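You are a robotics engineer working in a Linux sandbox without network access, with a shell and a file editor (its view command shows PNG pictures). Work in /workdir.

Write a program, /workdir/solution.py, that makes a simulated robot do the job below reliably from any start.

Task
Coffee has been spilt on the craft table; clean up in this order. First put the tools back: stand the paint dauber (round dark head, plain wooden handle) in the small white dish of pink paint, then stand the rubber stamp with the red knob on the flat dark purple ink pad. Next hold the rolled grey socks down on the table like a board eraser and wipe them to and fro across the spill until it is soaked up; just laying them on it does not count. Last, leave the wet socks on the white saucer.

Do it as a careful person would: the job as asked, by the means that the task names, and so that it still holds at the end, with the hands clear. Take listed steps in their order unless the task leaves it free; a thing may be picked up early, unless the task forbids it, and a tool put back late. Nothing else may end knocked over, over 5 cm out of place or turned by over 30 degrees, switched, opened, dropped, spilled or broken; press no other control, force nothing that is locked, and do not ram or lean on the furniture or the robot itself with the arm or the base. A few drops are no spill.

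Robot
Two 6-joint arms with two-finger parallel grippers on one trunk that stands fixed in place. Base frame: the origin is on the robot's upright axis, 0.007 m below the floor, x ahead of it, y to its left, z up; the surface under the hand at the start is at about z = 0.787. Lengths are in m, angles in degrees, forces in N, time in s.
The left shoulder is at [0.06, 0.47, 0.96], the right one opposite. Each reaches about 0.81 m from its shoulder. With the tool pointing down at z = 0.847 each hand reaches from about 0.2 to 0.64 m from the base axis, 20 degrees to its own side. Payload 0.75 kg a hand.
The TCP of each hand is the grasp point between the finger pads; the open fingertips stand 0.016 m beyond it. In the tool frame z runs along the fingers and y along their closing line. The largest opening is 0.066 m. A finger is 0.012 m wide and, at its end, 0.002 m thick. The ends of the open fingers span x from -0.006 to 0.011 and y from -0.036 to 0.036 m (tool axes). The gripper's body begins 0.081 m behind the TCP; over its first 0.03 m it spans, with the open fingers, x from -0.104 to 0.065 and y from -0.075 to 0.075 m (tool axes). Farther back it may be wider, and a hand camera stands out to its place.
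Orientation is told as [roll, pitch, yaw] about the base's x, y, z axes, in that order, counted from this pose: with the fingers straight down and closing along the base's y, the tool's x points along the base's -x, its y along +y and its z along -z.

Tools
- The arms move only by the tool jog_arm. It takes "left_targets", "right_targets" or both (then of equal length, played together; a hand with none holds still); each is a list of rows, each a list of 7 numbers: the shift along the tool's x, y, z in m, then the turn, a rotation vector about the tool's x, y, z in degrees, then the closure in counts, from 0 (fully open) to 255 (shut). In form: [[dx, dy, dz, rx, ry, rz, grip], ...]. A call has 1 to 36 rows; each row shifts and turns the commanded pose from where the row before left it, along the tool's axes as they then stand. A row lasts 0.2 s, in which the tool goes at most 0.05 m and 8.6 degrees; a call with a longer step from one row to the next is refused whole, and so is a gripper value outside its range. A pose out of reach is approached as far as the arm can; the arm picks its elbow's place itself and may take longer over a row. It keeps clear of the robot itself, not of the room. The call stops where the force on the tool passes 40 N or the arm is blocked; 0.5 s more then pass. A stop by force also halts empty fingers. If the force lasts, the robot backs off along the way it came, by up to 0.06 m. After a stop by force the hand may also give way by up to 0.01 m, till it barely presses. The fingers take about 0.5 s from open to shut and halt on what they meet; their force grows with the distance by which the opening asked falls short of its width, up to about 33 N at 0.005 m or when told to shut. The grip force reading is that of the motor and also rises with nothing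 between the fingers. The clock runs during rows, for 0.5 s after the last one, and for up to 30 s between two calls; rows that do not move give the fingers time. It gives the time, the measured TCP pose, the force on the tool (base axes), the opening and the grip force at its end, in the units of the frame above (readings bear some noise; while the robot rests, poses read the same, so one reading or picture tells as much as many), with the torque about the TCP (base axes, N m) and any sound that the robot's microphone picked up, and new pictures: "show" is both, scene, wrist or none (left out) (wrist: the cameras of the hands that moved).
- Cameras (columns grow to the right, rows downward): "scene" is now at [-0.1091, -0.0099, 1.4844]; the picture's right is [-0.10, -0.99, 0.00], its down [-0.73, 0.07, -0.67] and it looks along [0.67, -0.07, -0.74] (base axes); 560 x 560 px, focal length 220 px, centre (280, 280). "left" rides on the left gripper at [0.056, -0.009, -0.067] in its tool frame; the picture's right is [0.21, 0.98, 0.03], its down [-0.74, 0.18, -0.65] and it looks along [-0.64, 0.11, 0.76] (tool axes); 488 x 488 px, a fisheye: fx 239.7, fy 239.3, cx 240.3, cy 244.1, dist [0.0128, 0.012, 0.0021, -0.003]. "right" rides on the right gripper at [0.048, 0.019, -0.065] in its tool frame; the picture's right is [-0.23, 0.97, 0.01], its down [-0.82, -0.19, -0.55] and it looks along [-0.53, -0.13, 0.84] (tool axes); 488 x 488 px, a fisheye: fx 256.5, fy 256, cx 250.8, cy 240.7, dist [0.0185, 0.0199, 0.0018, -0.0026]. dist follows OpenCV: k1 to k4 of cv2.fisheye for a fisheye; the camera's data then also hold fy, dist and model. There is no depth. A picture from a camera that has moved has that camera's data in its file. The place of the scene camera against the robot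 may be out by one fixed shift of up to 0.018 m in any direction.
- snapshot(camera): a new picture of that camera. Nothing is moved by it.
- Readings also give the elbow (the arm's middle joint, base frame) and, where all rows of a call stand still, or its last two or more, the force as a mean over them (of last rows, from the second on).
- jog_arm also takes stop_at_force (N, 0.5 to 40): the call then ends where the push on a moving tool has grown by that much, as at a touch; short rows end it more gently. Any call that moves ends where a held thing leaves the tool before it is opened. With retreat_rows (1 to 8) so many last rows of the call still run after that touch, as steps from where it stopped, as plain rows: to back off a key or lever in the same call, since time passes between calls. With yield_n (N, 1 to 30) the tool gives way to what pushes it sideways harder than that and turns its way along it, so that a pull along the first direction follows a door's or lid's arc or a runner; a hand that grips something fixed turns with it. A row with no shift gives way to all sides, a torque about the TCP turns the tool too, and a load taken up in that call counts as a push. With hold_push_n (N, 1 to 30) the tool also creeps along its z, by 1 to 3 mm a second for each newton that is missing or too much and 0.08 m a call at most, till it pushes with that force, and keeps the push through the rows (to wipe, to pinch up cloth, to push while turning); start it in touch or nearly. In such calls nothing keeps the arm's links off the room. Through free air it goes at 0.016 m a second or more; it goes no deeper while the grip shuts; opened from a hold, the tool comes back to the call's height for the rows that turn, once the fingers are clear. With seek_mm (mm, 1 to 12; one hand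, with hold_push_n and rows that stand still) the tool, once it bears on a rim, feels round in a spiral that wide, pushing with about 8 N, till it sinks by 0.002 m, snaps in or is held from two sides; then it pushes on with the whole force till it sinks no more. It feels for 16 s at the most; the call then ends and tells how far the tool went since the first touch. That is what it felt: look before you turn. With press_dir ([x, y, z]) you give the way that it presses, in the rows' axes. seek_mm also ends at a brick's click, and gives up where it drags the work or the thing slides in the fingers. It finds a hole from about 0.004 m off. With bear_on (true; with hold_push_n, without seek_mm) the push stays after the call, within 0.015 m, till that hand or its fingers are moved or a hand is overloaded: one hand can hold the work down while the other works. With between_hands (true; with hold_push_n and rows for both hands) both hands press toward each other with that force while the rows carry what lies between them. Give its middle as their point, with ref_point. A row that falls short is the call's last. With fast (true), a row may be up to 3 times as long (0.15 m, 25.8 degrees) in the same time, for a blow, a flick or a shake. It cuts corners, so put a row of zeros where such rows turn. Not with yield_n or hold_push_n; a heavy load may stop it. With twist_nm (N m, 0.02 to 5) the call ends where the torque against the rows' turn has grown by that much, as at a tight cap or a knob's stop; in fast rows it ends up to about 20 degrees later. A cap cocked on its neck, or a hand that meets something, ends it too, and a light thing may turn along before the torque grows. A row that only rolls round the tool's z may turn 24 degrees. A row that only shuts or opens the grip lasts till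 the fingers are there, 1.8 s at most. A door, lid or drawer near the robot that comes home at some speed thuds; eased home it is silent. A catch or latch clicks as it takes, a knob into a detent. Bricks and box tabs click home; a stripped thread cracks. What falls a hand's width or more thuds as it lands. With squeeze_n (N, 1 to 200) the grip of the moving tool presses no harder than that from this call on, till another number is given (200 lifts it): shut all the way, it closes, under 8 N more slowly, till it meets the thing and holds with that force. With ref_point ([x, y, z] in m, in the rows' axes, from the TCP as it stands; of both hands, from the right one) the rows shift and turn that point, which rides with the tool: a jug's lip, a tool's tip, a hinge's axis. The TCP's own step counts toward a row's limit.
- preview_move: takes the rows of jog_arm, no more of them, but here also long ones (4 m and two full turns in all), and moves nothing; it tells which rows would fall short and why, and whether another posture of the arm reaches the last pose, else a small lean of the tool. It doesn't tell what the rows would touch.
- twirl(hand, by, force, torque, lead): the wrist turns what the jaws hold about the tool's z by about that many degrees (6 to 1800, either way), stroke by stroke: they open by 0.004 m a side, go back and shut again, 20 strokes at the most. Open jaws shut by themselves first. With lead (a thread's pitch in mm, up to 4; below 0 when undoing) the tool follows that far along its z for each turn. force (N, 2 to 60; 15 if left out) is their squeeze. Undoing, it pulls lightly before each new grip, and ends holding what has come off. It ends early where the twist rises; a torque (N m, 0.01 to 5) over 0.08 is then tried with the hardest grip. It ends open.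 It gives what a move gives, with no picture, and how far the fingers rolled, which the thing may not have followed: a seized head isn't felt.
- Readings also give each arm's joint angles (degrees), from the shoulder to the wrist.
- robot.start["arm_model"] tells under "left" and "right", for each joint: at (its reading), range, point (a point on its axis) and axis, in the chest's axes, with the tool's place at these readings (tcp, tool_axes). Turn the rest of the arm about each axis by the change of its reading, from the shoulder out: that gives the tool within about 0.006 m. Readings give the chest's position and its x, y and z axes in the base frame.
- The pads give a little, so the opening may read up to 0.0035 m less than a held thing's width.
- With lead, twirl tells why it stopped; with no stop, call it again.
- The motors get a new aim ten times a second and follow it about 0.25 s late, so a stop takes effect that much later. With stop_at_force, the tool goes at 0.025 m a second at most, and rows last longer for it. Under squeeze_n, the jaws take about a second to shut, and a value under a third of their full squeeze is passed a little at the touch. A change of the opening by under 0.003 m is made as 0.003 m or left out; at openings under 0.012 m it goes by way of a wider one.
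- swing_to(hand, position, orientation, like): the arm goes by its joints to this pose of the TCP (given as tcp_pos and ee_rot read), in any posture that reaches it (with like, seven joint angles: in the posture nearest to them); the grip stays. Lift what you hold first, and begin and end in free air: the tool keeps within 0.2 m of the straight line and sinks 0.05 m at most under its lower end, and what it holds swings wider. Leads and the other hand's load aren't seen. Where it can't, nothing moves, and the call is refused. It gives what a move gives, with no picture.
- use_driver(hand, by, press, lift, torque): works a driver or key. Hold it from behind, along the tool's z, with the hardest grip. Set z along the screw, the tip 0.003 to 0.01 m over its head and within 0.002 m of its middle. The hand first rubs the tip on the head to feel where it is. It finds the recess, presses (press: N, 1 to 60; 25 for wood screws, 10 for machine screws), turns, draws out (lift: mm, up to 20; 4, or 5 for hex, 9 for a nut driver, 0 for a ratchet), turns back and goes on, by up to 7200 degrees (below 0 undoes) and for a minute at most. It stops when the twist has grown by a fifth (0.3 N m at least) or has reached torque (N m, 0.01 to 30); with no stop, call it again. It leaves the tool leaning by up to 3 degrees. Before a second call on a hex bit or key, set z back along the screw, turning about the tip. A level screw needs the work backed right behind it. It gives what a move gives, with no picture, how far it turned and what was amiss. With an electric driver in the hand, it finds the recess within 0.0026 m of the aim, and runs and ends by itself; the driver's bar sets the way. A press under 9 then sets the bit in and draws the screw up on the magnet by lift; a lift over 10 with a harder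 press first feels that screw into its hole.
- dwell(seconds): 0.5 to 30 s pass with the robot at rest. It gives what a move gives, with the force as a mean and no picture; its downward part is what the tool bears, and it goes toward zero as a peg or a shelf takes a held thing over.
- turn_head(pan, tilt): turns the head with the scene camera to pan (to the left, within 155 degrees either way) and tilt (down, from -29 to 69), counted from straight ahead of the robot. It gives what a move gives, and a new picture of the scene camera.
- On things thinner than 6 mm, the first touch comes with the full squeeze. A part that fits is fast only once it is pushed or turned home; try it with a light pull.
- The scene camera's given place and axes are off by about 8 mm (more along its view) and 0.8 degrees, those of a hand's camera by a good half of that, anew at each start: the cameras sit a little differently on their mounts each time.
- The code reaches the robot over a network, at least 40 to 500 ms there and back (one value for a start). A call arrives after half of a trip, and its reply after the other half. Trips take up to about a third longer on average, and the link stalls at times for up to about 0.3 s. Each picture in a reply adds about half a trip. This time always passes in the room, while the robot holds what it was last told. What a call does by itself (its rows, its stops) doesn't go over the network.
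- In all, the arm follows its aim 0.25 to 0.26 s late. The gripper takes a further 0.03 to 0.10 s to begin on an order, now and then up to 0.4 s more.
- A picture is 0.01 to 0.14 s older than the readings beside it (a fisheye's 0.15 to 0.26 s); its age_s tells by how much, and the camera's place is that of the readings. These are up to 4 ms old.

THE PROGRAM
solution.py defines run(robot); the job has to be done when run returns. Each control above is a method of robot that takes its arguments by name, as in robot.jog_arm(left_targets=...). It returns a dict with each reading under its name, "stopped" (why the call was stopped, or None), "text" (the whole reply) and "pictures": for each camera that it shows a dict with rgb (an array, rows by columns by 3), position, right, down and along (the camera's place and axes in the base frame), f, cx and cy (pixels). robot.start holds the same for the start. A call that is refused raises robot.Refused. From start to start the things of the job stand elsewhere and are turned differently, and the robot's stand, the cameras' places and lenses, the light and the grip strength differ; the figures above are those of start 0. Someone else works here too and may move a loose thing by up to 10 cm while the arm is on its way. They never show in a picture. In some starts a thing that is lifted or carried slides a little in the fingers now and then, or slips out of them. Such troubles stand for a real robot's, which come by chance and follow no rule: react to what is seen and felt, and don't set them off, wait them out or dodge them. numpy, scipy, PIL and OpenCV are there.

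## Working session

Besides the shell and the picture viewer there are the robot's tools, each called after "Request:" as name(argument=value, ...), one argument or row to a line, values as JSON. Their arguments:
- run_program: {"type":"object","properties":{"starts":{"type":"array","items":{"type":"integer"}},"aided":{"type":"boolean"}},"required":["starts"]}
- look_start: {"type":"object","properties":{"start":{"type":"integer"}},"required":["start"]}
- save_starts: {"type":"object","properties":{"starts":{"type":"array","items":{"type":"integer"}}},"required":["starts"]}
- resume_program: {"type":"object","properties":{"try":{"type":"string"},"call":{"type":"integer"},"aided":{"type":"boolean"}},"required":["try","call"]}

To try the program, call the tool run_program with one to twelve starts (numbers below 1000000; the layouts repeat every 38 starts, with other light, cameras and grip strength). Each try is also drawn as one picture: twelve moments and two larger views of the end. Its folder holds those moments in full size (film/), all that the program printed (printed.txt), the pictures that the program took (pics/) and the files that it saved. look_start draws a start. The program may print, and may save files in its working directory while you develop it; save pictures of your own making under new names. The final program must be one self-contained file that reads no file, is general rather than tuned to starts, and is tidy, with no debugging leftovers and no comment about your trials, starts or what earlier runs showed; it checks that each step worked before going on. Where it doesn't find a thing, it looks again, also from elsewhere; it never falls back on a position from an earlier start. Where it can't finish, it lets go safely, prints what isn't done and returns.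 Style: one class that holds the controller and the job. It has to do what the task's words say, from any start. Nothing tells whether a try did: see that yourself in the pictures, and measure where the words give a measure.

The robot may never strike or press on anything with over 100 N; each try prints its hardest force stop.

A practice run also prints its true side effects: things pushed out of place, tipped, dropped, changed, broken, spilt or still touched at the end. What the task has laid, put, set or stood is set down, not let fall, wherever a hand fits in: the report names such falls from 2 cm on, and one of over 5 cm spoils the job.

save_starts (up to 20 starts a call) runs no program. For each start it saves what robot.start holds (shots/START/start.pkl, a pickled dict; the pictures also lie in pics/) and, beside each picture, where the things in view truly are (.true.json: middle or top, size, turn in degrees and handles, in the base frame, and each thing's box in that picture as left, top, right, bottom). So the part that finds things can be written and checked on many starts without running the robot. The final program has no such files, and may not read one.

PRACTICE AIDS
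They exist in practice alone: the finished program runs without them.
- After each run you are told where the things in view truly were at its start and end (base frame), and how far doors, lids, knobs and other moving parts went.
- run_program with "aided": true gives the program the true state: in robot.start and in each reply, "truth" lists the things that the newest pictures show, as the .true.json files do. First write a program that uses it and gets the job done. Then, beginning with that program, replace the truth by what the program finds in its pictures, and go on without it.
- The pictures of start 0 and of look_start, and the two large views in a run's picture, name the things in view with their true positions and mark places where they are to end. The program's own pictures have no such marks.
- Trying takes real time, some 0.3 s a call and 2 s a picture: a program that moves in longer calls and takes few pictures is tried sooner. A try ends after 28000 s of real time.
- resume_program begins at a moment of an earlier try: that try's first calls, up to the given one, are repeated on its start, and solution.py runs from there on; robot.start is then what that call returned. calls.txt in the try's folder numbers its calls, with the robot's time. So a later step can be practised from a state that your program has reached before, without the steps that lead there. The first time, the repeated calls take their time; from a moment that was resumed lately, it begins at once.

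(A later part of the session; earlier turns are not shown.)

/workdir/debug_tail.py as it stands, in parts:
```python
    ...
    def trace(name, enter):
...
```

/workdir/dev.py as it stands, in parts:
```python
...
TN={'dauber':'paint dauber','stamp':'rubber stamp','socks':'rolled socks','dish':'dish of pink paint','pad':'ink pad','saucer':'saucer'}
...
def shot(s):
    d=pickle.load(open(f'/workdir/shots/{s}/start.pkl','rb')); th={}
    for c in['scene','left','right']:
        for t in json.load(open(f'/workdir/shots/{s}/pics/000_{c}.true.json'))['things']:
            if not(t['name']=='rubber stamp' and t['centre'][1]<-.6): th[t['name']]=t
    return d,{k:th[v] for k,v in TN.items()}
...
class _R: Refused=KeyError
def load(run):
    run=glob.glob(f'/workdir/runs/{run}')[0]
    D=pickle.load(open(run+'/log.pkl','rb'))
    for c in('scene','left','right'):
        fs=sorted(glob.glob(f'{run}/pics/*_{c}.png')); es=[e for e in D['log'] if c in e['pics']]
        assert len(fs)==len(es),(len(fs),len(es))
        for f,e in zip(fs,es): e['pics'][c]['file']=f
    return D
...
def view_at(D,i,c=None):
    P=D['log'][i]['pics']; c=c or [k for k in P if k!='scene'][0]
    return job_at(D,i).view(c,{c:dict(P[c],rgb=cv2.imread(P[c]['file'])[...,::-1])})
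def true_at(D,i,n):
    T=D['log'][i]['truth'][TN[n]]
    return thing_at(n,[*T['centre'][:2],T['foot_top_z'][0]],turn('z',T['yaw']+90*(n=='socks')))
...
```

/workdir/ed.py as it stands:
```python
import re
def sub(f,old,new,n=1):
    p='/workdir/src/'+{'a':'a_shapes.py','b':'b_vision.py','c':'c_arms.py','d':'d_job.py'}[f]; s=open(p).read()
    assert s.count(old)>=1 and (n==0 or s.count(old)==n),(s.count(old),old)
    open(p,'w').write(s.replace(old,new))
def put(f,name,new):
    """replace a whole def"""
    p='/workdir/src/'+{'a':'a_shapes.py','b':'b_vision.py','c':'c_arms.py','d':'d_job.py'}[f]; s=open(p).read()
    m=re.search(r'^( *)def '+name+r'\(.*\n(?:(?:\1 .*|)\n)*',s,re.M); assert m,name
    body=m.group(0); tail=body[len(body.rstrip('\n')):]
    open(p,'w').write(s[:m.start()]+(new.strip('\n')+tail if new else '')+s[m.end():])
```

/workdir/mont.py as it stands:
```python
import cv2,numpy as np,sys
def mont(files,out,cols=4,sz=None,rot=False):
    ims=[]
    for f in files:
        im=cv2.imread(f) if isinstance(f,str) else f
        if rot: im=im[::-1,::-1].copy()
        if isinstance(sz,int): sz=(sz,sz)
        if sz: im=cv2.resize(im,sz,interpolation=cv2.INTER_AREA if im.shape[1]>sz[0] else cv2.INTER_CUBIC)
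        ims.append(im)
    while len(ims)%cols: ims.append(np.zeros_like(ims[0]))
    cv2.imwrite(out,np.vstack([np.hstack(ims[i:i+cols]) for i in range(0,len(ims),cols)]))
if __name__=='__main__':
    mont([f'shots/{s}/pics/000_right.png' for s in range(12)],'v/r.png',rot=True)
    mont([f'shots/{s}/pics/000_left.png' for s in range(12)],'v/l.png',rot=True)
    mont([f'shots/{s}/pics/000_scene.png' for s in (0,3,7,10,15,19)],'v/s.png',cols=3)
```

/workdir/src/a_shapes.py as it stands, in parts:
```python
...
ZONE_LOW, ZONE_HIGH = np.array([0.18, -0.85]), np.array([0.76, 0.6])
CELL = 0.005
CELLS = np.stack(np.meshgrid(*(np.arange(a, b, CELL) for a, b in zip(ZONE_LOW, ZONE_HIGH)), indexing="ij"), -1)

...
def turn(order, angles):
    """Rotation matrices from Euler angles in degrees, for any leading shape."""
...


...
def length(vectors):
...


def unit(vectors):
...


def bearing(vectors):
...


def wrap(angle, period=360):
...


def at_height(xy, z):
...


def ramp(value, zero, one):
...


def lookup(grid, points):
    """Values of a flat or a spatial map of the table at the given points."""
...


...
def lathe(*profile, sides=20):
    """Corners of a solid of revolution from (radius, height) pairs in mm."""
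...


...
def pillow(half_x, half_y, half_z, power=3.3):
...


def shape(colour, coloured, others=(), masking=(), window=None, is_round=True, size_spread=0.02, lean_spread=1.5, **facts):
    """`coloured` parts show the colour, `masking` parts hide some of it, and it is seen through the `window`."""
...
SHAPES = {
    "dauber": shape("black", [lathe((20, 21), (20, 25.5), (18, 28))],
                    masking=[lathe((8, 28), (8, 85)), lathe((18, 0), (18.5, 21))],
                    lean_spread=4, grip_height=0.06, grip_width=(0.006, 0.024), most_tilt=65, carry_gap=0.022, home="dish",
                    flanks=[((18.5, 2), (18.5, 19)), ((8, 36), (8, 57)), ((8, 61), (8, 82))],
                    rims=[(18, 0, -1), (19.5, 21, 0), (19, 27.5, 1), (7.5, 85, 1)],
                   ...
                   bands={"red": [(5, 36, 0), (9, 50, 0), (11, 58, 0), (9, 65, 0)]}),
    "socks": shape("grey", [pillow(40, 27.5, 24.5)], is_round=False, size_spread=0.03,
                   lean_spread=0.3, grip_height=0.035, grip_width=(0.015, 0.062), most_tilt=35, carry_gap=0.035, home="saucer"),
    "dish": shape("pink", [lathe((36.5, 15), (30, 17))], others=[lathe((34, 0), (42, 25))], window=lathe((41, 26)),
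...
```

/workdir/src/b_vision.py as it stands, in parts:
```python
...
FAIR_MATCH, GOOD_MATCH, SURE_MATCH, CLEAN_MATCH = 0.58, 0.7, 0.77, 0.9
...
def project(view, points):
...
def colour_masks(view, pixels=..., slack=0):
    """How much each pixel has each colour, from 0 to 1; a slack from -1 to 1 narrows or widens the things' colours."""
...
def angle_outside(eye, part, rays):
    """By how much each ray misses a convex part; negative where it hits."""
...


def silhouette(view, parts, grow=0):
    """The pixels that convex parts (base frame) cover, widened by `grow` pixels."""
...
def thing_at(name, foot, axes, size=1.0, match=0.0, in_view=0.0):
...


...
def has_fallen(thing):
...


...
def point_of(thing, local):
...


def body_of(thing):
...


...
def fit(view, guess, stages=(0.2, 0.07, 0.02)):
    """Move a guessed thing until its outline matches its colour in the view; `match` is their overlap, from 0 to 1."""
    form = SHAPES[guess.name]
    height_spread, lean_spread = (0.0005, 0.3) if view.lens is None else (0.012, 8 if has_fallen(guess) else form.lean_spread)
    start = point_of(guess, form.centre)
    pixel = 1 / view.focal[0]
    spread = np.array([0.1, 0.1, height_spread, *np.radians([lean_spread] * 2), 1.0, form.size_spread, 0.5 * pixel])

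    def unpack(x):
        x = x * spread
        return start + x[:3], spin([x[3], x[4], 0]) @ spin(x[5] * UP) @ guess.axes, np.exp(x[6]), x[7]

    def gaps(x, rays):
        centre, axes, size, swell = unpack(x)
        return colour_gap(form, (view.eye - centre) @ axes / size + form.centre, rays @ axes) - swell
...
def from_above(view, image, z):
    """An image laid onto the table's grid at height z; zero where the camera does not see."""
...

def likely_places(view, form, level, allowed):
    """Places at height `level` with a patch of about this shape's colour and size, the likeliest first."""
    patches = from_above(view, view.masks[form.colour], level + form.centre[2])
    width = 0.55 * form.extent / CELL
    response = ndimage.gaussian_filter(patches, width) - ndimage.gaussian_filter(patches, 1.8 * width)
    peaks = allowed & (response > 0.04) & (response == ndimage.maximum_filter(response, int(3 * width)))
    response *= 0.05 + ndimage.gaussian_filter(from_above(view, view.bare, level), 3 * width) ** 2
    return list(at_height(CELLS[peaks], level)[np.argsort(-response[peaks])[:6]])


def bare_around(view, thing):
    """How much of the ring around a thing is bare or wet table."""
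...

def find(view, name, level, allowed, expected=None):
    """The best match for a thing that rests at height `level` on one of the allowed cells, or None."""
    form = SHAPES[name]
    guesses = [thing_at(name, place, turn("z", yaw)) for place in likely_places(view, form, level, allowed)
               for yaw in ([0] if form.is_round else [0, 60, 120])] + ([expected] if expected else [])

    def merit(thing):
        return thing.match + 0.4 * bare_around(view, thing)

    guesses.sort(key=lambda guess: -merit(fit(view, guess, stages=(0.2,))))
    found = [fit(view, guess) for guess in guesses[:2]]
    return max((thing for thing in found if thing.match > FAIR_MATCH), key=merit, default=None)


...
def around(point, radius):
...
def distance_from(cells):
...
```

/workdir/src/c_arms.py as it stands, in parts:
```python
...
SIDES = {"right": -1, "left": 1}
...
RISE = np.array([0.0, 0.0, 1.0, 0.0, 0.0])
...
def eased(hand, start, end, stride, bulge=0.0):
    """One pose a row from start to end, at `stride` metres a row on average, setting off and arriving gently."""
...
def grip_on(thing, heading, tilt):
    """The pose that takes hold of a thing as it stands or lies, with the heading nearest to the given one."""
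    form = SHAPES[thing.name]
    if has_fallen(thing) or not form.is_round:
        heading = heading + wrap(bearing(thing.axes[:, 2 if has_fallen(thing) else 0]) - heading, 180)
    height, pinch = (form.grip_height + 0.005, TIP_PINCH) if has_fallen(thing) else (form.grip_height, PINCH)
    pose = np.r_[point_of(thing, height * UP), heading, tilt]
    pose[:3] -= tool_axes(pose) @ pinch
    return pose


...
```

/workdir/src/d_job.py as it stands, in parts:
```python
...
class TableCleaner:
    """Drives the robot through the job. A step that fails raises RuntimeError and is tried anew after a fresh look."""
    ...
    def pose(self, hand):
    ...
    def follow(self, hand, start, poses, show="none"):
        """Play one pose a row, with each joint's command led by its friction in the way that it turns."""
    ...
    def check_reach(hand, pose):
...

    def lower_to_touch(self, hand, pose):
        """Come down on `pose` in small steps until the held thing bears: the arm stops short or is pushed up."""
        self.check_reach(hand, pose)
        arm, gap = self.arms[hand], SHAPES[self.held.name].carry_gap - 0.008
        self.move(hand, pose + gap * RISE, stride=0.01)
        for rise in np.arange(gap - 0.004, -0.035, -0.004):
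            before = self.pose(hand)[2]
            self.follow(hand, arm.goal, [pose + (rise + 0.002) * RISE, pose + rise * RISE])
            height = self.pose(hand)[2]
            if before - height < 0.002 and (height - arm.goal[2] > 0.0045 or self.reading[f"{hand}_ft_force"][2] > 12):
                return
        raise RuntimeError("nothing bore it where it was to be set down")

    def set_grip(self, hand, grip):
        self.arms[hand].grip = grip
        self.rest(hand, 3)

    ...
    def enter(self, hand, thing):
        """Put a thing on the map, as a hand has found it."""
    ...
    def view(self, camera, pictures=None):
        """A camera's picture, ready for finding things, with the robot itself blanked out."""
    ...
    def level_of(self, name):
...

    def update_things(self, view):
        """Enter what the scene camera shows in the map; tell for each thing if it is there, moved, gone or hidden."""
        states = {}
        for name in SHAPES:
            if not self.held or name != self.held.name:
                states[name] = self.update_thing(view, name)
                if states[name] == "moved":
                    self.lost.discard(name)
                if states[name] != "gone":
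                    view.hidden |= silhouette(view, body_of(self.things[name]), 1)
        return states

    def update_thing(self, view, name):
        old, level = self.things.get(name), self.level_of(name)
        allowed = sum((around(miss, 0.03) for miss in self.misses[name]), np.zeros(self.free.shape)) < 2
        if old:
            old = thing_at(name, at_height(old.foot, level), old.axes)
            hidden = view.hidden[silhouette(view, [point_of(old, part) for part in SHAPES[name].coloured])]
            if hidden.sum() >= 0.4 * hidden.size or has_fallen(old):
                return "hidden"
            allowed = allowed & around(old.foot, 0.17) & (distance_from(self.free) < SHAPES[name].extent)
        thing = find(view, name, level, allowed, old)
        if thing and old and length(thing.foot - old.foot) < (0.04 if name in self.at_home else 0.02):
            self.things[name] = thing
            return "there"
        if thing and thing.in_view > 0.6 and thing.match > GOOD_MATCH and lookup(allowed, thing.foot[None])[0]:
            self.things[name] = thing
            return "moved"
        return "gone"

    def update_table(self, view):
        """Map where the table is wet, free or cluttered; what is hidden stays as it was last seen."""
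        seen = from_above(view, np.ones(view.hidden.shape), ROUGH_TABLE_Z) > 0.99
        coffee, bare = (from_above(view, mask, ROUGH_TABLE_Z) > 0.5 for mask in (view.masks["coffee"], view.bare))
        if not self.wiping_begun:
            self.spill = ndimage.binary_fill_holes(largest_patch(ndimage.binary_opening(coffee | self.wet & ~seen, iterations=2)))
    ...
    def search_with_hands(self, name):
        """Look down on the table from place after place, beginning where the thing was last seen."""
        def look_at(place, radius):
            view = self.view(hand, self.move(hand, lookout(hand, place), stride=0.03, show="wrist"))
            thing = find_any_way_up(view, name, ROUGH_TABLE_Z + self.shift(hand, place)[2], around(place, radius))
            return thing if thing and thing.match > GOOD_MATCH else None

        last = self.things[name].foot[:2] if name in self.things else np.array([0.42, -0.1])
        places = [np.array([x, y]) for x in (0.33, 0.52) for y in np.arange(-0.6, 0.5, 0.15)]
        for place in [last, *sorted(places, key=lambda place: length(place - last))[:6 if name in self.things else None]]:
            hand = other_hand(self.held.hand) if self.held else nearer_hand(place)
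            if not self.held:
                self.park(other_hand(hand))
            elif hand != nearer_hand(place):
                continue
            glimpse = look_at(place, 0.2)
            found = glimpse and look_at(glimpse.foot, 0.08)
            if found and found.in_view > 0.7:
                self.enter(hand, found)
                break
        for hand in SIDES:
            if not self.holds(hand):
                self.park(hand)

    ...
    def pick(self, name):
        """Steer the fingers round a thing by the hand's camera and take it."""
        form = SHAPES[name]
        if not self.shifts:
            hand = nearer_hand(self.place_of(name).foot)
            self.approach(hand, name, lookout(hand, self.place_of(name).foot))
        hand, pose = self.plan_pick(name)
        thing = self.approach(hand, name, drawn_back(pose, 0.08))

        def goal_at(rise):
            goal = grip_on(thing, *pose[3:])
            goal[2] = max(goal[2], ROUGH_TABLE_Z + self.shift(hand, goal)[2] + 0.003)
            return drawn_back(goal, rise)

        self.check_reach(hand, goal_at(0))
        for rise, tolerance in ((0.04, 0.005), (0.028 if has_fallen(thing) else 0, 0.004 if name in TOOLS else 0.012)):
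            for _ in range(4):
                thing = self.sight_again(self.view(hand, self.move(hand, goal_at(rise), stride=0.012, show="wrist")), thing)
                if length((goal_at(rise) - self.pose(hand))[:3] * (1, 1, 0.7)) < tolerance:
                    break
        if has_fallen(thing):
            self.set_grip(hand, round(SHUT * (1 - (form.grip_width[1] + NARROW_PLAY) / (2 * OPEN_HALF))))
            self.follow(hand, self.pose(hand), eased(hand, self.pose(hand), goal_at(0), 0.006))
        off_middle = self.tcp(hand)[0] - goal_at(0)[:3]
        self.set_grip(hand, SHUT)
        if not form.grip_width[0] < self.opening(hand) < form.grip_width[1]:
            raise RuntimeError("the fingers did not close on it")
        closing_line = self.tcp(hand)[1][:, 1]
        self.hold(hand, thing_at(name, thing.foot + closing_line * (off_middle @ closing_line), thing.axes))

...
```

```bash
cd /workdir && cat > t17.py <<'E'
from dev import *
from dev import _R
import os
V=[]
def add(v,T,tag):
    g=thing_at('socks',[*T['centre'][:2],T['foot_top_z'][0]],turn('z',T['yaw']+90)); t=fit(v,g)
    if t.match<.78 or t.in_view<.95 or bare_around(v,t)<.7: return
    c=point_of(t,SHAPES['socks'].centre); d=c-v.eye; rad=np.arctan(.042/length(d))
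    idx=np.nonzero((v.rays@unit(d)>np.cos(1.35*rad))&(v.rays@unit(d)<np.cos(.35*rad))&~v.hidden); k=np.random.permutation(len(idx[0]))[:2500]; idx=(idx[0][k],idx[1][k])
    x,y=project(v,c); r=int(1.4*rad*v.focal[0])
    V.append(dict(eye=v.eye,rays=v.rays[idx],seen=colour_masks(v,idx,.3)['grey'],foot=t.foot,yaw=T['yaw']+90,size=T['size'],rad=rad,tag=tag,im=cv2.resize(cv2.getRectSubPix(v.rgb,(2*r,2*r),(float(x),float(y))),(150,150))[::-1,::-1,::-1]))
for s in sorted(map(int,os.listdir('shots'))):
    d,th=shot(s); r=_R(); r.start=d; j=TableCleaner(r); v=j.view('right',d['pictures'])
    if length(np.array(th['socks']['centre'])-v.eye)<.36: add(v,th['socks'],s)
for run in sorted(glob.glob('runs/00[58]*')+glob.glob('runs/011*')):
    D=load(run[5:]); seen=[]
    for i,e in enumerate(D['log']):
        for h in SIDES:
            T=e['truth'].get('rolled socks')
            if i and T and h in e['pics'] and e['r'][h+'_opening']>.06 and .07<length(np.array(T['centre'])-e['r'][h+'_tcp_pos'])<.17 and T['tilt']<3 and (h,T['yaw']//20) not in seen:
                seen.append((h,T['yaw']//20)); add(view_at(D,i,h),T,(run[5:],i))
pickle.dump(V,open('v/socks.pkl','wb')); print(len(V),{tuple(v['size']) for v in V})
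mont([v['im'] for v in V[::2][:30]],'v/a.png',10)
E
python3 t17.py
```

```text
57 {(0.056, 0.08, 0.05)}
```

View /workdir/v/a.png

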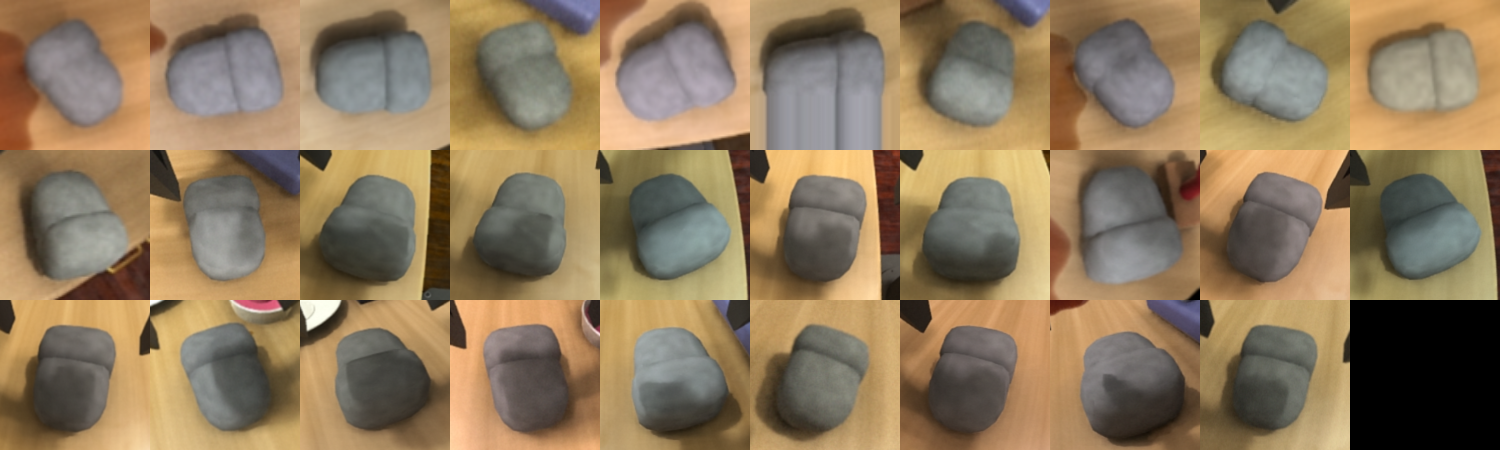

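```bash
cd /workdir && cat > t18.py <<'E'
from dev import *
from scipy.sparse import lil_matrix
V=pickle.load(open('v/socks.pkl','rb')); V=[v for v in V if len(v['rays'])>1500]
def parts(p): return [pillow(*p[0:3],p[3])+(p[4]/1000,0,p[5]/1000),pillow(*p[6:9],p[9])+(p[10]/1000,0,p[11]/1000)]
def gap(v,P,o,rays):
    A=turn('z',v['yaw']+o[3]*4); eye=(v['eye']-v['foot']-o[:3]*(.02,.02,.006))@A
    return np.min([angle_outside(eye,q,rays@A) for q in P],0)/v['rad']
best=None
for sg in (1,-1):
    p=np.array([36,24,22,3.3,-4*sg,0, 17,28,25,3.3,23*sg,0.]); x=np.r_[p,np.zeros(4*len(V))]
    for soft in (.08,.03):
        sel=[np.flatnonzero(np.abs(gap(v,parts(x[:12]),x[12+4*k:16+4*k],v['rays']))<3*soft)[:350] for k,v in enumerate(V)]
        def res(x):
            P=parts(x[:12]); return np.concatenate([np.r_[.5-.5*np.tanh(gap(v,P,x[12+4*k:16+4*k],v['rays'][s])/soft)-v['seen'][s],.6*x[12+4*k:16+4*k]] for k,(v,s) in enumerate(zip(V,sel))])
        S=lil_matrix((sum(len(s)+4 for s in sel),len(x))); S[:,:12]=1; a=0
        for k,s in enumerate(sel): S[a:a+len(s)+4,12+4*k:16+4*k]=1; a+=len(s)+4
        r=least_squares(res,x,jac_sparsity=S,x_scale='jac',max_nfev=15); x=r.x
    io=[]
    for k,v in enumerate(V):
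        i=gap(v,parts(x[:12]),x[12+4*k:16+4*k],v['rays'])<0; s=v['seen']>.5; io.append((i&s).sum()/(i|s).sum())
    print(sg,r.cost,x[:12].round(1),np.percentile(io,[10,50,90]),(x[15::4]*4).std(),x[14::4].mean())
E
time python3 t18.py
```

```text
1 385.0483648443711 [ 19.8  30.3  20.9   3.5 -19.1   7.1  39.7  27.9  19.4   3.    1.1   3.4] [0.926 0.965 0.983] 2.9423537104157993 -0.0010869777486151272
-1 388.8045288563003 [ 39.7  27.9  19.4   3.    1.    3.4  19.8  30.3  20.9   3.5 -19.2   7.1] [0.928 0.964 0.983] 2.942585530362114 -0.0018309857506036975
real	0m14.382s
user	0m21.076s
sys	0m0.128s
```

```bash
cd /workdir && cat > e1.py <<'E'
from ed import *
sub('a','''shape("grey", [pillow(40, 27.5, 24.5)], is_round=False, size_spread=0.03,
''','''shape("grey", [pillow((-19, 0, 28), (20, 30, 21), 3.5), pillow((1, 0, 23), (39.7, 27.7, 19.5), 3)],
                   is_round=False, size_spread=0.03,
''')
put('a','pillow','''
def pillow(centre, half_sizes, power):
    ball = lathe(*((np.cos(a), np.sin(a)) for a in np.linspace(-1.35, 1.35, 8)), sides=16)
    ball /= (np.abs(ball) ** power).sum(1, keepdims=True) ** (1 / power)
    return (ball * half_sizes + centre) / 1000
''')
sub('b','[0, 60, 120])]','range(0, 360, 60))]')
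sub('b','for guess in guesses[:2]]','for guess in guesses[:2 if form.is_round else 5]]')
E
python3 e1.py; cat > t19.py <<'E'
from dev import *
from multiprocessing import Pool
import re
def one(run):
    D=load(run); T=open(f'runs/{run}/trace.txt').read(); out=[]
    for i in list(map(int,re.findall(r'#(\d+) sight\w* = <socks',T)))[:9]:
        U=D['log'][i]['truth']['rolled socks']
        if U['tilt']>3: continue
        v=view_at(D,i); g=true_at(D,i,'socks'); t=find(v,'socks',g.foot[2],around(g.foot,.1))
        out.append(('h',run,i,*( (t.match,wrap(bearing(t.axes[:,0])-U['yaw']-90),(t.foot-g.foot)[2]*1000) if t else (0,0,0))))
    for m in [m for m in D['maps'] if len(m)>2][:1]:
        i=m[0]; v=view_at(D,i,'scene'); g=true_at(D,i,'socks'); t=find(v,'socks',.78,around(g.foot,.1))
        out.append(('s',run,i,*( (t.match,wrap(bearing(t.axes[:,0])-bearing(g.axes[:,0])),0) if t else (0,0,0))))
    return out
if __name__=='__main__':
    R=sum(Pool(2).map(one,[r[5:] for r in sorted(glob.glob('runs/00[58]*')+glob.glob('runs/011*'))]),[])
    for k in 'hs':
        X=[r for r in R if r[0]==k]; A=np.array([r[3:] for r in X]); print(k,len(X),'match',np.percentile(A[:,0],[0,5,50]),'yaw',np.percentile(abs(wrap(A[:,1],180)),[50,90,100]),'flips',(abs(A[:,1])>90).sum(),'dz',np.percentile(A[:,2],[5,50,95]))
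        print([(r[1],r[2],round(float(r[3]),2),int(r[4])) for r in X if abs(wrap(r[4],180))>12 or r[3]<.85])
E
time OMP_NUM_THREADS=1 python3 t19.py
```

```text
h 95 match [0.    0.882 0.964] yaw [ 2.848  8.536 86.17 ] flips 4 dz [-4.02   2.765  7.075]
[('005_start1', 75, 0.89, -99), ('008_start0', 103, 0.86, 96), ('008_start19', 79, 0.85, 38), ('011_start49', 43, 0.89, 93), ('011_start49', 45, 0.87, 93), ('011_start49', 52, 0.91, 63), ('011_start53', 73, 0.0, 0), ('011_start88', 41, 0.85, -3), ('011_start88', 42, 0.94, -14)]
s 22 match [0.817 0.819 0.959] yaw [1.942 2.671 4.308] flips 0 dz [0. 0. 0.]
[('005_start14', 3, 0.82, -2), ('008_start14', 3, 0.82, -2)]
real	0m35.302s
user	1m7.045s
sys	0m0.438s
```

```bash
cd /workdir && cat > e1.py <<'E'
from ed import *
sub('b','''    height_spread, lean_spread = (0.0005, 0.3) if view.lens is None else (0.012, 8 if has_fallen(guess) else form.lean_spread)
''','''    lean_spread = 8 if has_fallen(guess) else form.lean_spread
    height_spread, *turn_spread = (0.0005, 0.3, 0.3, 60) if view.lens is None else (0.012, lean_spread, lean_spread, 7)
''')
sub('b','*np.radians([lean_spread] * 2), 1.0, form.size_spread','*np.radians(turn_spread), form.size_spread')
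put('b','find','''
def find(view, name, level, allowed, expected=None):
    """The best match for a thing that rests at height `level` on one of the allowed cells, or None."""
    form = SHAPES[name]
    turns = [expected.axes] if expected else turn("z", [0] if form.is_round else range(0, 360, 45))
    guesses = [[thing_at(name, place, axes) for axes in turns] for place in likely_places(view, form, level, allowed)]
    found = [fit(view, expected)] if expected else []
    for group in guesses:
        rough = sorted((fit(view, guess, stages=(0.2,)) for guess in group), key=lambda thing: -thing.match)
        found += [fit(view, thing) for thing in rough[:3] if thing.match > 0.5]
    return max((thing for thing in found if thing.match > FAIR_MATCH), key=lambda thing: merit(view, thing), default=None)
''')
sub('b','''def find(view, name, level''','''def merit(view, thing):
    """Of look-alikes, the one that fits best, stands free and is in easy reach is most likely the job's."""
    remoteness = ramp(length((thing.foot[:2] - WORK_MIDDLE) / WORK_HALF_SIZE), 0.8, 1.6)
    return thing.match + 0.3 * bare_around(view, thing) + 0.2 * thing.in_view - 0.3 * remoteness


def find(view, name, level''')
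sub('b','''    response *= 0.05 + ndimage.gaussian_filter(from_above(view, view.bare, level), 3 * width) ** 2
    return list(at_height(CELLS[peaks], level)[np.argsort(-response[peaks])[:6]])''','''    response *= 0.05 + ndimage.gaussian_filter(from_above(view, view.bare, level), 3 * width) ** 2
    return list(at_height(CELLS[peaks], level)[np.argsort(-response[peaks])[:12 if view.lens is None else 6]])''')
sub('a','CELL = 0.005\n','WORK_MIDDLE, WORK_HALF_SIZE = np.array([0.42, -0.12]), np.array([0.26, 0.48])\nCELL = 0.005\n')
sub('c','''    if has_fallen(thing) or not form.is_round:
        heading = heading + wrap(bearing(thing.axes[:, 2 if has_fallen(thing) else 0]) - heading, 180)
''','''    if has_fallen(thing):
        heading = heading + wrap(bearing(thing.axes[:, 2]) - heading, 180)
''')
put('d','update_things','''
    def update_things(self, view):
        """Enter what the scene camera shows in the map; tell for each thing if it is there, moved, gone or hidden."""
        states = {name: "gone" for name in SHAPES if not self.held or name != self.held.name}
        for look in (self.confirm, self.seek):
            for name in [name for name, state in states.items() if state == "gone"]:
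                states[name] = look(view, name)
                if states[name] != "gone":
                    view.hidden |= silhouette(view, body_of(self.things[name]), 1)
        return states

    def confirm(self, view, name):
        if name in self.lost:
            return "gone"
        old = thing_at(name, at_height(self.things[name].foot, self.level_of(name)), self.things[name].axes)
        hidden = view.hidden[silhouette(view, [point_of(old, part) for part in SHAPES[name].coloured])]
        if hidden.sum() >= 0.4 * hidden.size or has_fallen(old):
            return "hidden"
        thing = fit(view, old)
        if thing.match < GOOD_MATCH or length(thing.foot - old.foot) > (0.04 if name in self.at_home else 0.02):
            return "gone"
        self.things[name] = thing
        return "there"

    def seek(self, view, name):
        allowed = sum((around(miss, 0.03) for miss in self.misses[name]), np.zeros(self.free.shape)) < 2
        if name in self.things:
            allowed &= around(self.things[name].foot, 0.17) & (distance_from(self.free) < SHAPES[name].extent)
        thing = find(view, name, self.level_of(name), allowed)
        if not thing or thing.in_view < 0.6 or thing.match < SURE_MATCH or not lookup(allowed, thing.foot[None])[0]:
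            return "gone"
        self.things[name] = thing
        self.lost.discard(name)
        return "moved"
''')
put('d','update_thing','')
sub('d','''                self.enter(hand, found)
                break
''','''                self.enter(hand, found)
                break
        else:
            self.things.pop(name, None)
''')
put('d','lower_to_touch','''
    def lower_to_touch(self, hand, pose):
        """Come down on `pose` in small steps until the held thing bears; friction stalls the arm too, but only briefly."""
        self.check_reach(hand, pose)
        arm, gap = self.arms[hand], SHAPES[self.held.name].carry_gap - 0.008
        self.follow(hand, self.pose(hand), eased(hand, self.pose(hand), pose + gap * RISE, 0.01))
        stalls = 0
        for rise in np.arange(gap - 0.004, -0.035, -0.004):
            before = self.pose(hand)[2]
            self.follow(hand, arm.goal, [pose + (rise + 0.002) * RISE, pose + rise * RISE])
            height, push = self.pose(hand)[2], self.reading[f"{hand}_ft_force"][2]
            stalls = stalls + 1 if before - height < 0.002 else 0
            if stalls and push > 14 or height - arm.goal[2] > 0.0045 and stalls >= (1 if height < pose[2] + 0.004 else 3):
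                return
        raise RuntimeError("nothing bore it where it was to be set down")
''')
E
python3 e1.py; grep -n "^$" src/d_job.py | awk -F: 'p+1==$1{print "double blank",$1}{p=$1}' | head -4; cat > t20.py <<'E'
# first identification: margin of the true thing over the best look-alike
from dev import *
from dev import _R
from multiprocessing import Pool
import os
def one(src):
    if isinstance(src,int):
        d,th=shot(src); r=_R(); r.start=d; v=TableCleaner(r).view('scene',d['pictures'])
    else:
        D=load(src); i=D['maps'][0][0]; v=view_at(D,i,'scene'); th={n:D['log'][i]['truth'][N] for n,N in TN.items()}
    out=[]
    for n,T in th.items():
        c=np.array(T['centre']); t=find(v,n,.78,around(c,.07)); f=find(v,n,.78,~around(c,.09)); g=find(v,n,.78,around(c,9))
        if f and t and length(f.foot-t.foot)<.03: f=None
        out.append((src,n,t,t and merit(v,t),f,f and merit(v,f),g))
        if t: v.hidden|=silhouette(v,body_of(t),1)
    return out
if __name__=='__main__':
    S=[r[5:] for r in sorted(glob.glob('runs/008*')+glob.glob('runs/011*'))]+sorted(map(int,os.listdir('shots')))
    R=sum(Pool(2).map(one,S,1),[])
    for n in SHAPES:
        X=[r for r in R if r[1]==n]; F=sorted([r for r in X if r[4]],key=lambda r:-r[5]); T=sorted([r for r in X if r[2] and r[2].in_view>.9],key=lambda r:r[3])
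        print(n,'true',len(T),[(r[0],f'{r[2].match:.2f}/{r[3]:.2f}') for r in T[:4]],'\n   false',[(r[0],f'{r[4].match:.2f}/{r[5]:.2f}',r[4].foot[:2].round(2).tolist()) for r in F[:4]],'\n   wrong',[r[0] for r in T if not r[6] or length(r[6].foot-r[2].foot)>.02],'unseen',[r[0] for r in X if isinstance(r[0],str) and not(r[2] and r[2].in_view>.9)])
E
time OMP_NUM_THREADS=1 python3 t20.py
```

```text
double blank 1
double blank 2
double blank 11
double blank 679
dauber true 72 [('008_start0', '0.93/1.32'), (0, '0.93/1.32'), (91, '0.84/1.34'), (86, '0.84/1.34')] 
   false [(85, '0.95/1.39', [0.25, -0.31]), (93, '0.96/1.37', [0.23, -0.18]), (38, '0.96/1.37', [0.26, -0.12]), (1, '0.96/1.35', [0.25, -0.13])] 
   wrong [] unseen []
stamp true 54 [('008_start19', '0.93/1.27'), (52, '0.88/1.32'), ('011_start53', '0.94/1.32'), (90, '0.89/1.33')] 
   false [(19, '0.68/1.18', [0.39, -0.12]), (2, '0.62/1.12', [0.35, -0.1]), (83, '0.58/1.08', [0.35, -0.0]), (5, '0.75/1.08', [0.55, -0.41])] 
   wrong [] unseen []
socks true 65 [(14, '0.76/1.23'), ('008_start14', '0.76/1.23'), (48, '0.97/1.26'), (10, '0.94/1.27')] 
   false [(86, '0.79/1.24', [0.55, 0.22]), (48, '0.80/1.19', [0.59, 0.22]), (10, '0.78/1.17', [0.58, 0.24]), (2, '0.89/1.14', [0.57, 0.45])] 
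   wrong [] unseen ['008_start19']
dish true 50 [(84, '0.96/1.44'), (2, '0.95/1.45'), (95, '0.99/1.45'), ('011_start46', '0.96/1.45')] 
   false [] 
   wrong [] unseen []
pad true 41 [('011_start49', '0.98/1.30'), ('008_start16', '0.98/1.30'), ('011_start16', '0.98/1.30'), ('008_start17', '0.98/1.31')] 
   false [] 
   wrong [] unseen []
saucer true 75 [(85, '0.97/1.31'), (1, '0.99/1.36'), (39, '0.99/1.37'), (77, '0.99/1.37')] 
   false [(80, '0.90/1.24', [0.54, 0.16]), (42, '0.89/1.23', [0.53, 0.17]), ('011_start46', '0.86/1.22', [0.57, 0.15]), (7, '0.88/1.22', [0.54, 0.29])] 
   wrong [] unseen []
real	6m23.065s
user	12m24.285s
sys	0m7.884s
```

```bash
cd /workdir && wc -l src/*.py && cat src/a_shapes.py && cat build.sh ed.py
```

```text
  122 src/a_shapes.py
  391 src/b_vision.py
  183 src/c_arms.py
  681 src/d_job.py
 1377 total
"""Clean the craft table: put the dauber and the stamp back, wipe up the coffee, leave the socks on the saucer.

The scene camera maps the table. Every grasp and every set-down is then steered by the hand's own camera,
which fits the outline of a simple solid model to the thing's colour. What no single arm can carry all the
way is set down on a free spot and taken up again by the other arm.
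"""
from contextlib import suppress
from types import SimpleNamespace

import cv2
import numpy as np
from scipy import ndimage
from scipy.optimize import least_squares
from scipy.spatial.transform import Rotation

UP = np.array([0.0, 0.0, 1.0])
ROUGH_TABLE_Z = 0.78
ZONE_LOW, ZONE_HIGH = np.array([0.18, -0.85]), np.array([0.76, 0.6])
WORK_MIDDLE, WORK_HALF_SIZE = np.array([0.42, -0.12]), np.array([0.26, 0.48])
CELL = 0.005
CELLS = np.stack(np.meshgrid(*(np.arange(a, b, CELL) for a, b in zip(ZONE_LOW, ZONE_HIGH)), indexing="ij"), -1)


# ---------------------------------------------------------------- small geometry

def turn(order, angles):
    """Rotation matrices from Euler angles in degrees, for any leading shape."""
    angles = np.asarray(angles, float)
    lead = angles.shape if len(order) == 1 else angles.shape[:-1]
    return Rotation.from_euler(order, angles.reshape(-1, len(order)), degrees=True).as_matrix().reshape(*lead, 3, 3)


def spin(vector):
    return Rotation.from_rotvec(vector).as_matrix()


def spin_of(matrix):
    return Rotation.from_matrix(matrix).as_rotvec()


def length(vectors):
    return np.linalg.norm(vectors, axis=-1)


def unit(vectors):
    return vectors / np.maximum(length(vectors), 1e-9)[..., None]


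def bearing(vectors):
    return np.degrees(np.arctan2(vectors[..., 1], vectors[..., 0]))


def wrap(angle, period=360):
    return (angle + period / 2) % period - period / 2


def at_height(xy, z):
    xy = np.asarray(xy, float)[..., :2]
    return np.concatenate([xy, np.broadcast_to(z, xy.shape[:-1])[..., None]], -1)


def ramp(value, zero, one):
    return np.clip((value - zero) / (one - zero), 0, 1)


def lookup(grid, points):
    """Values of a flat or a spatial map of the table at the given points."""
    index = (points[..., :grid.ndim] - at_height(ZONE_LOW, ROUGH_TABLE_Z)[:grid.ndim]) / CELL
    return ndimage.map_coordinates(grid.astype(np.float32), np.moveaxis(index, -1, 0), order=1, mode="nearest")


# ---------------------------------------------------------------- the things, as convex parts standing on z = 0

def lathe(*profile, sides=20):
    """Corners of a solid of revolution from (radius, height) pairs in mm."""
    angles = np.arange(sides) * 2 * np.pi / sides
    return np.array([(r * np.cos(a), r * np.sin(a), z) for r, z in profile for a in angles]) / 1000


def block(half_x, half_y, bottom, top):
    return np.array([(x, y, z) for x in (-half_x, half_x) for y in (-half_y, half_y) for z in (bottom, top)]) / 1000


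def pillow(centre, half_sizes, power):
    ball = lathe(*((np.cos(a), np.sin(a)) for a in np.linspace(-1.35, 1.35, 8)), sides=16)
    ball /= (np.abs(ball) ** power).sum(1, keepdims=True) ** (1 / power)
    return (ball * half_sizes + centre) / 1000


def shape(colour, coloured, others=(), masking=(), window=None, is_round=True, size_spread=0.02, lean_spread=1.5, **facts):
    """`coloured` parts show the colour, `masking` parts hide some of it, and it is seen through the `window`."""
    corners = np.vstack(coloured)
    centre = (corners.min(0) + corners.max(0)) / 2
    return SimpleNamespace(colour=colour, coloured=coloured, masking=masking, window=window, is_round=is_round,
                           body=[*coloured, *masking, *others], centre=centre, size_spread=size_spread, lean_spread=lean_spread,
                           extent=length(corners - centre).max(), **facts)


SHAPES = {
    "dauber": shape("black", [lathe((20, 21), (20, 25.5), (18, 28))],
                    masking=[lathe((8, 28), (8, 85)), lathe((18, 0), (18.5, 21))],
                    lean_spread=4, grip_height=0.06, grip_width=(0.006, 0.024), most_tilt=65, carry_gap=0.022, home="dish",
                    flanks=[((18.5, 2), (18.5, 19)), ((8, 36), (8, 57)), ((8, 61), (8, 82))],
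                    rims=[(18, 0, -1), (19.5, 21, 0), (19, 27.5, 1), (7.5, 85, 1)],
                    bands={"dark": [(19.5, 24.5, 0)], "tan": [(18, 15, 0), (7, 50, 0), (7, 64, 0), (7, 78, 0)]}),
    "stamp": shape("red", [lathe((6, 42), (13.5, 56), (11, 68.5), (1, 72)), lathe((7.2, 23), (6, 43))],
                   others=[lathe((31, 0), (31, 23))],
                   lean_spread=4, grip_height=0.052, grip_width=(0.006, 0.032), most_tilt=65, carry_gap=0.022, home="pad",
                   flanks=[((7, 29), (6, 41)), ((7, 44), (13, 55)), ((13.3, 57), (11.3, 67))], rims=[(11, 69, 1)],
                   bands={"red": [(5, 36, 0), (9, 50, 0), (11, 58, 0), (9, 65, 0)]}),
    "socks": shape("grey", [pillow((-19, 0, 28), (20, 30, 21), 3.5), pillow((1, 0, 23), (39.7, 27.7, 19.5), 3)],
                   is_round=False, size_spread=0.03,
                   lean_spread=0.3, grip_height=0.035, grip_width=(0.015, 0.062), most_tilt=35, carry_gap=0.035, home="saucer"),
    "dish": shape("pink", [lathe((36.5, 15), (30, 17))], others=[lathe((34, 0), (42, 25))], window=lathe((41, 26)),
                  seat=0.006, leeway=0.018),
    "pad": shape("purple", [block(45, 30, 14, 15)], others=[block(50, 35, 0, 14)], is_round=False,
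                 seat=0.015, leeway=0.018),
    "saucer": shape("white", [lathe((73, 17), (73, 20), (40, 3), sides=32)], size_spread=0.06,
                    seat=0.008, leeway=0.03),
}
TOOLS = ("dauber", "stamp")
ERRANDS = (*TOOLS, "socks")
#!/bin/bash
# ./build.sh [extra files appended]
cd /workdir && cat src/[a-z]_*.py "$@" > solution.py && python3 -c "import ast;ast.parse(open('solution.py').read())" && wc -l solution.py
import re
def sub(f,old,new,n=1):
    p='/workdir/src/'+{'a':'a_shapes.py','b':'b_vision.py','c':'c_arms.py','d':'d_job.py'}[f]; s=open(p).read()
    assert s.count(old)>=1 and (n==0 or s.count(old)==n),(s.count(old),old)
    open(p,'w').write(s.replace(old,new))
def put(f,name,new):
    """replace a whole def"""
    p='/workdir/src/'+{'a':'a_shapes.py','b':'b_vision.py','c':'c_arms.py','d':'d_job.py'}[f]; s=open(p).read()
    m=re.search(r'^( *)def '+name+r'\(.*\n(?:(?:\1 .*|)\n)*',s,re.M); assert m,name
    body=m.group(0); tail=body[len(body.rstrip('\n')):]
    open(p,'w').write(s[:m.start()]+(new.strip('\n')+tail if new else '')+s[m.end():])
```

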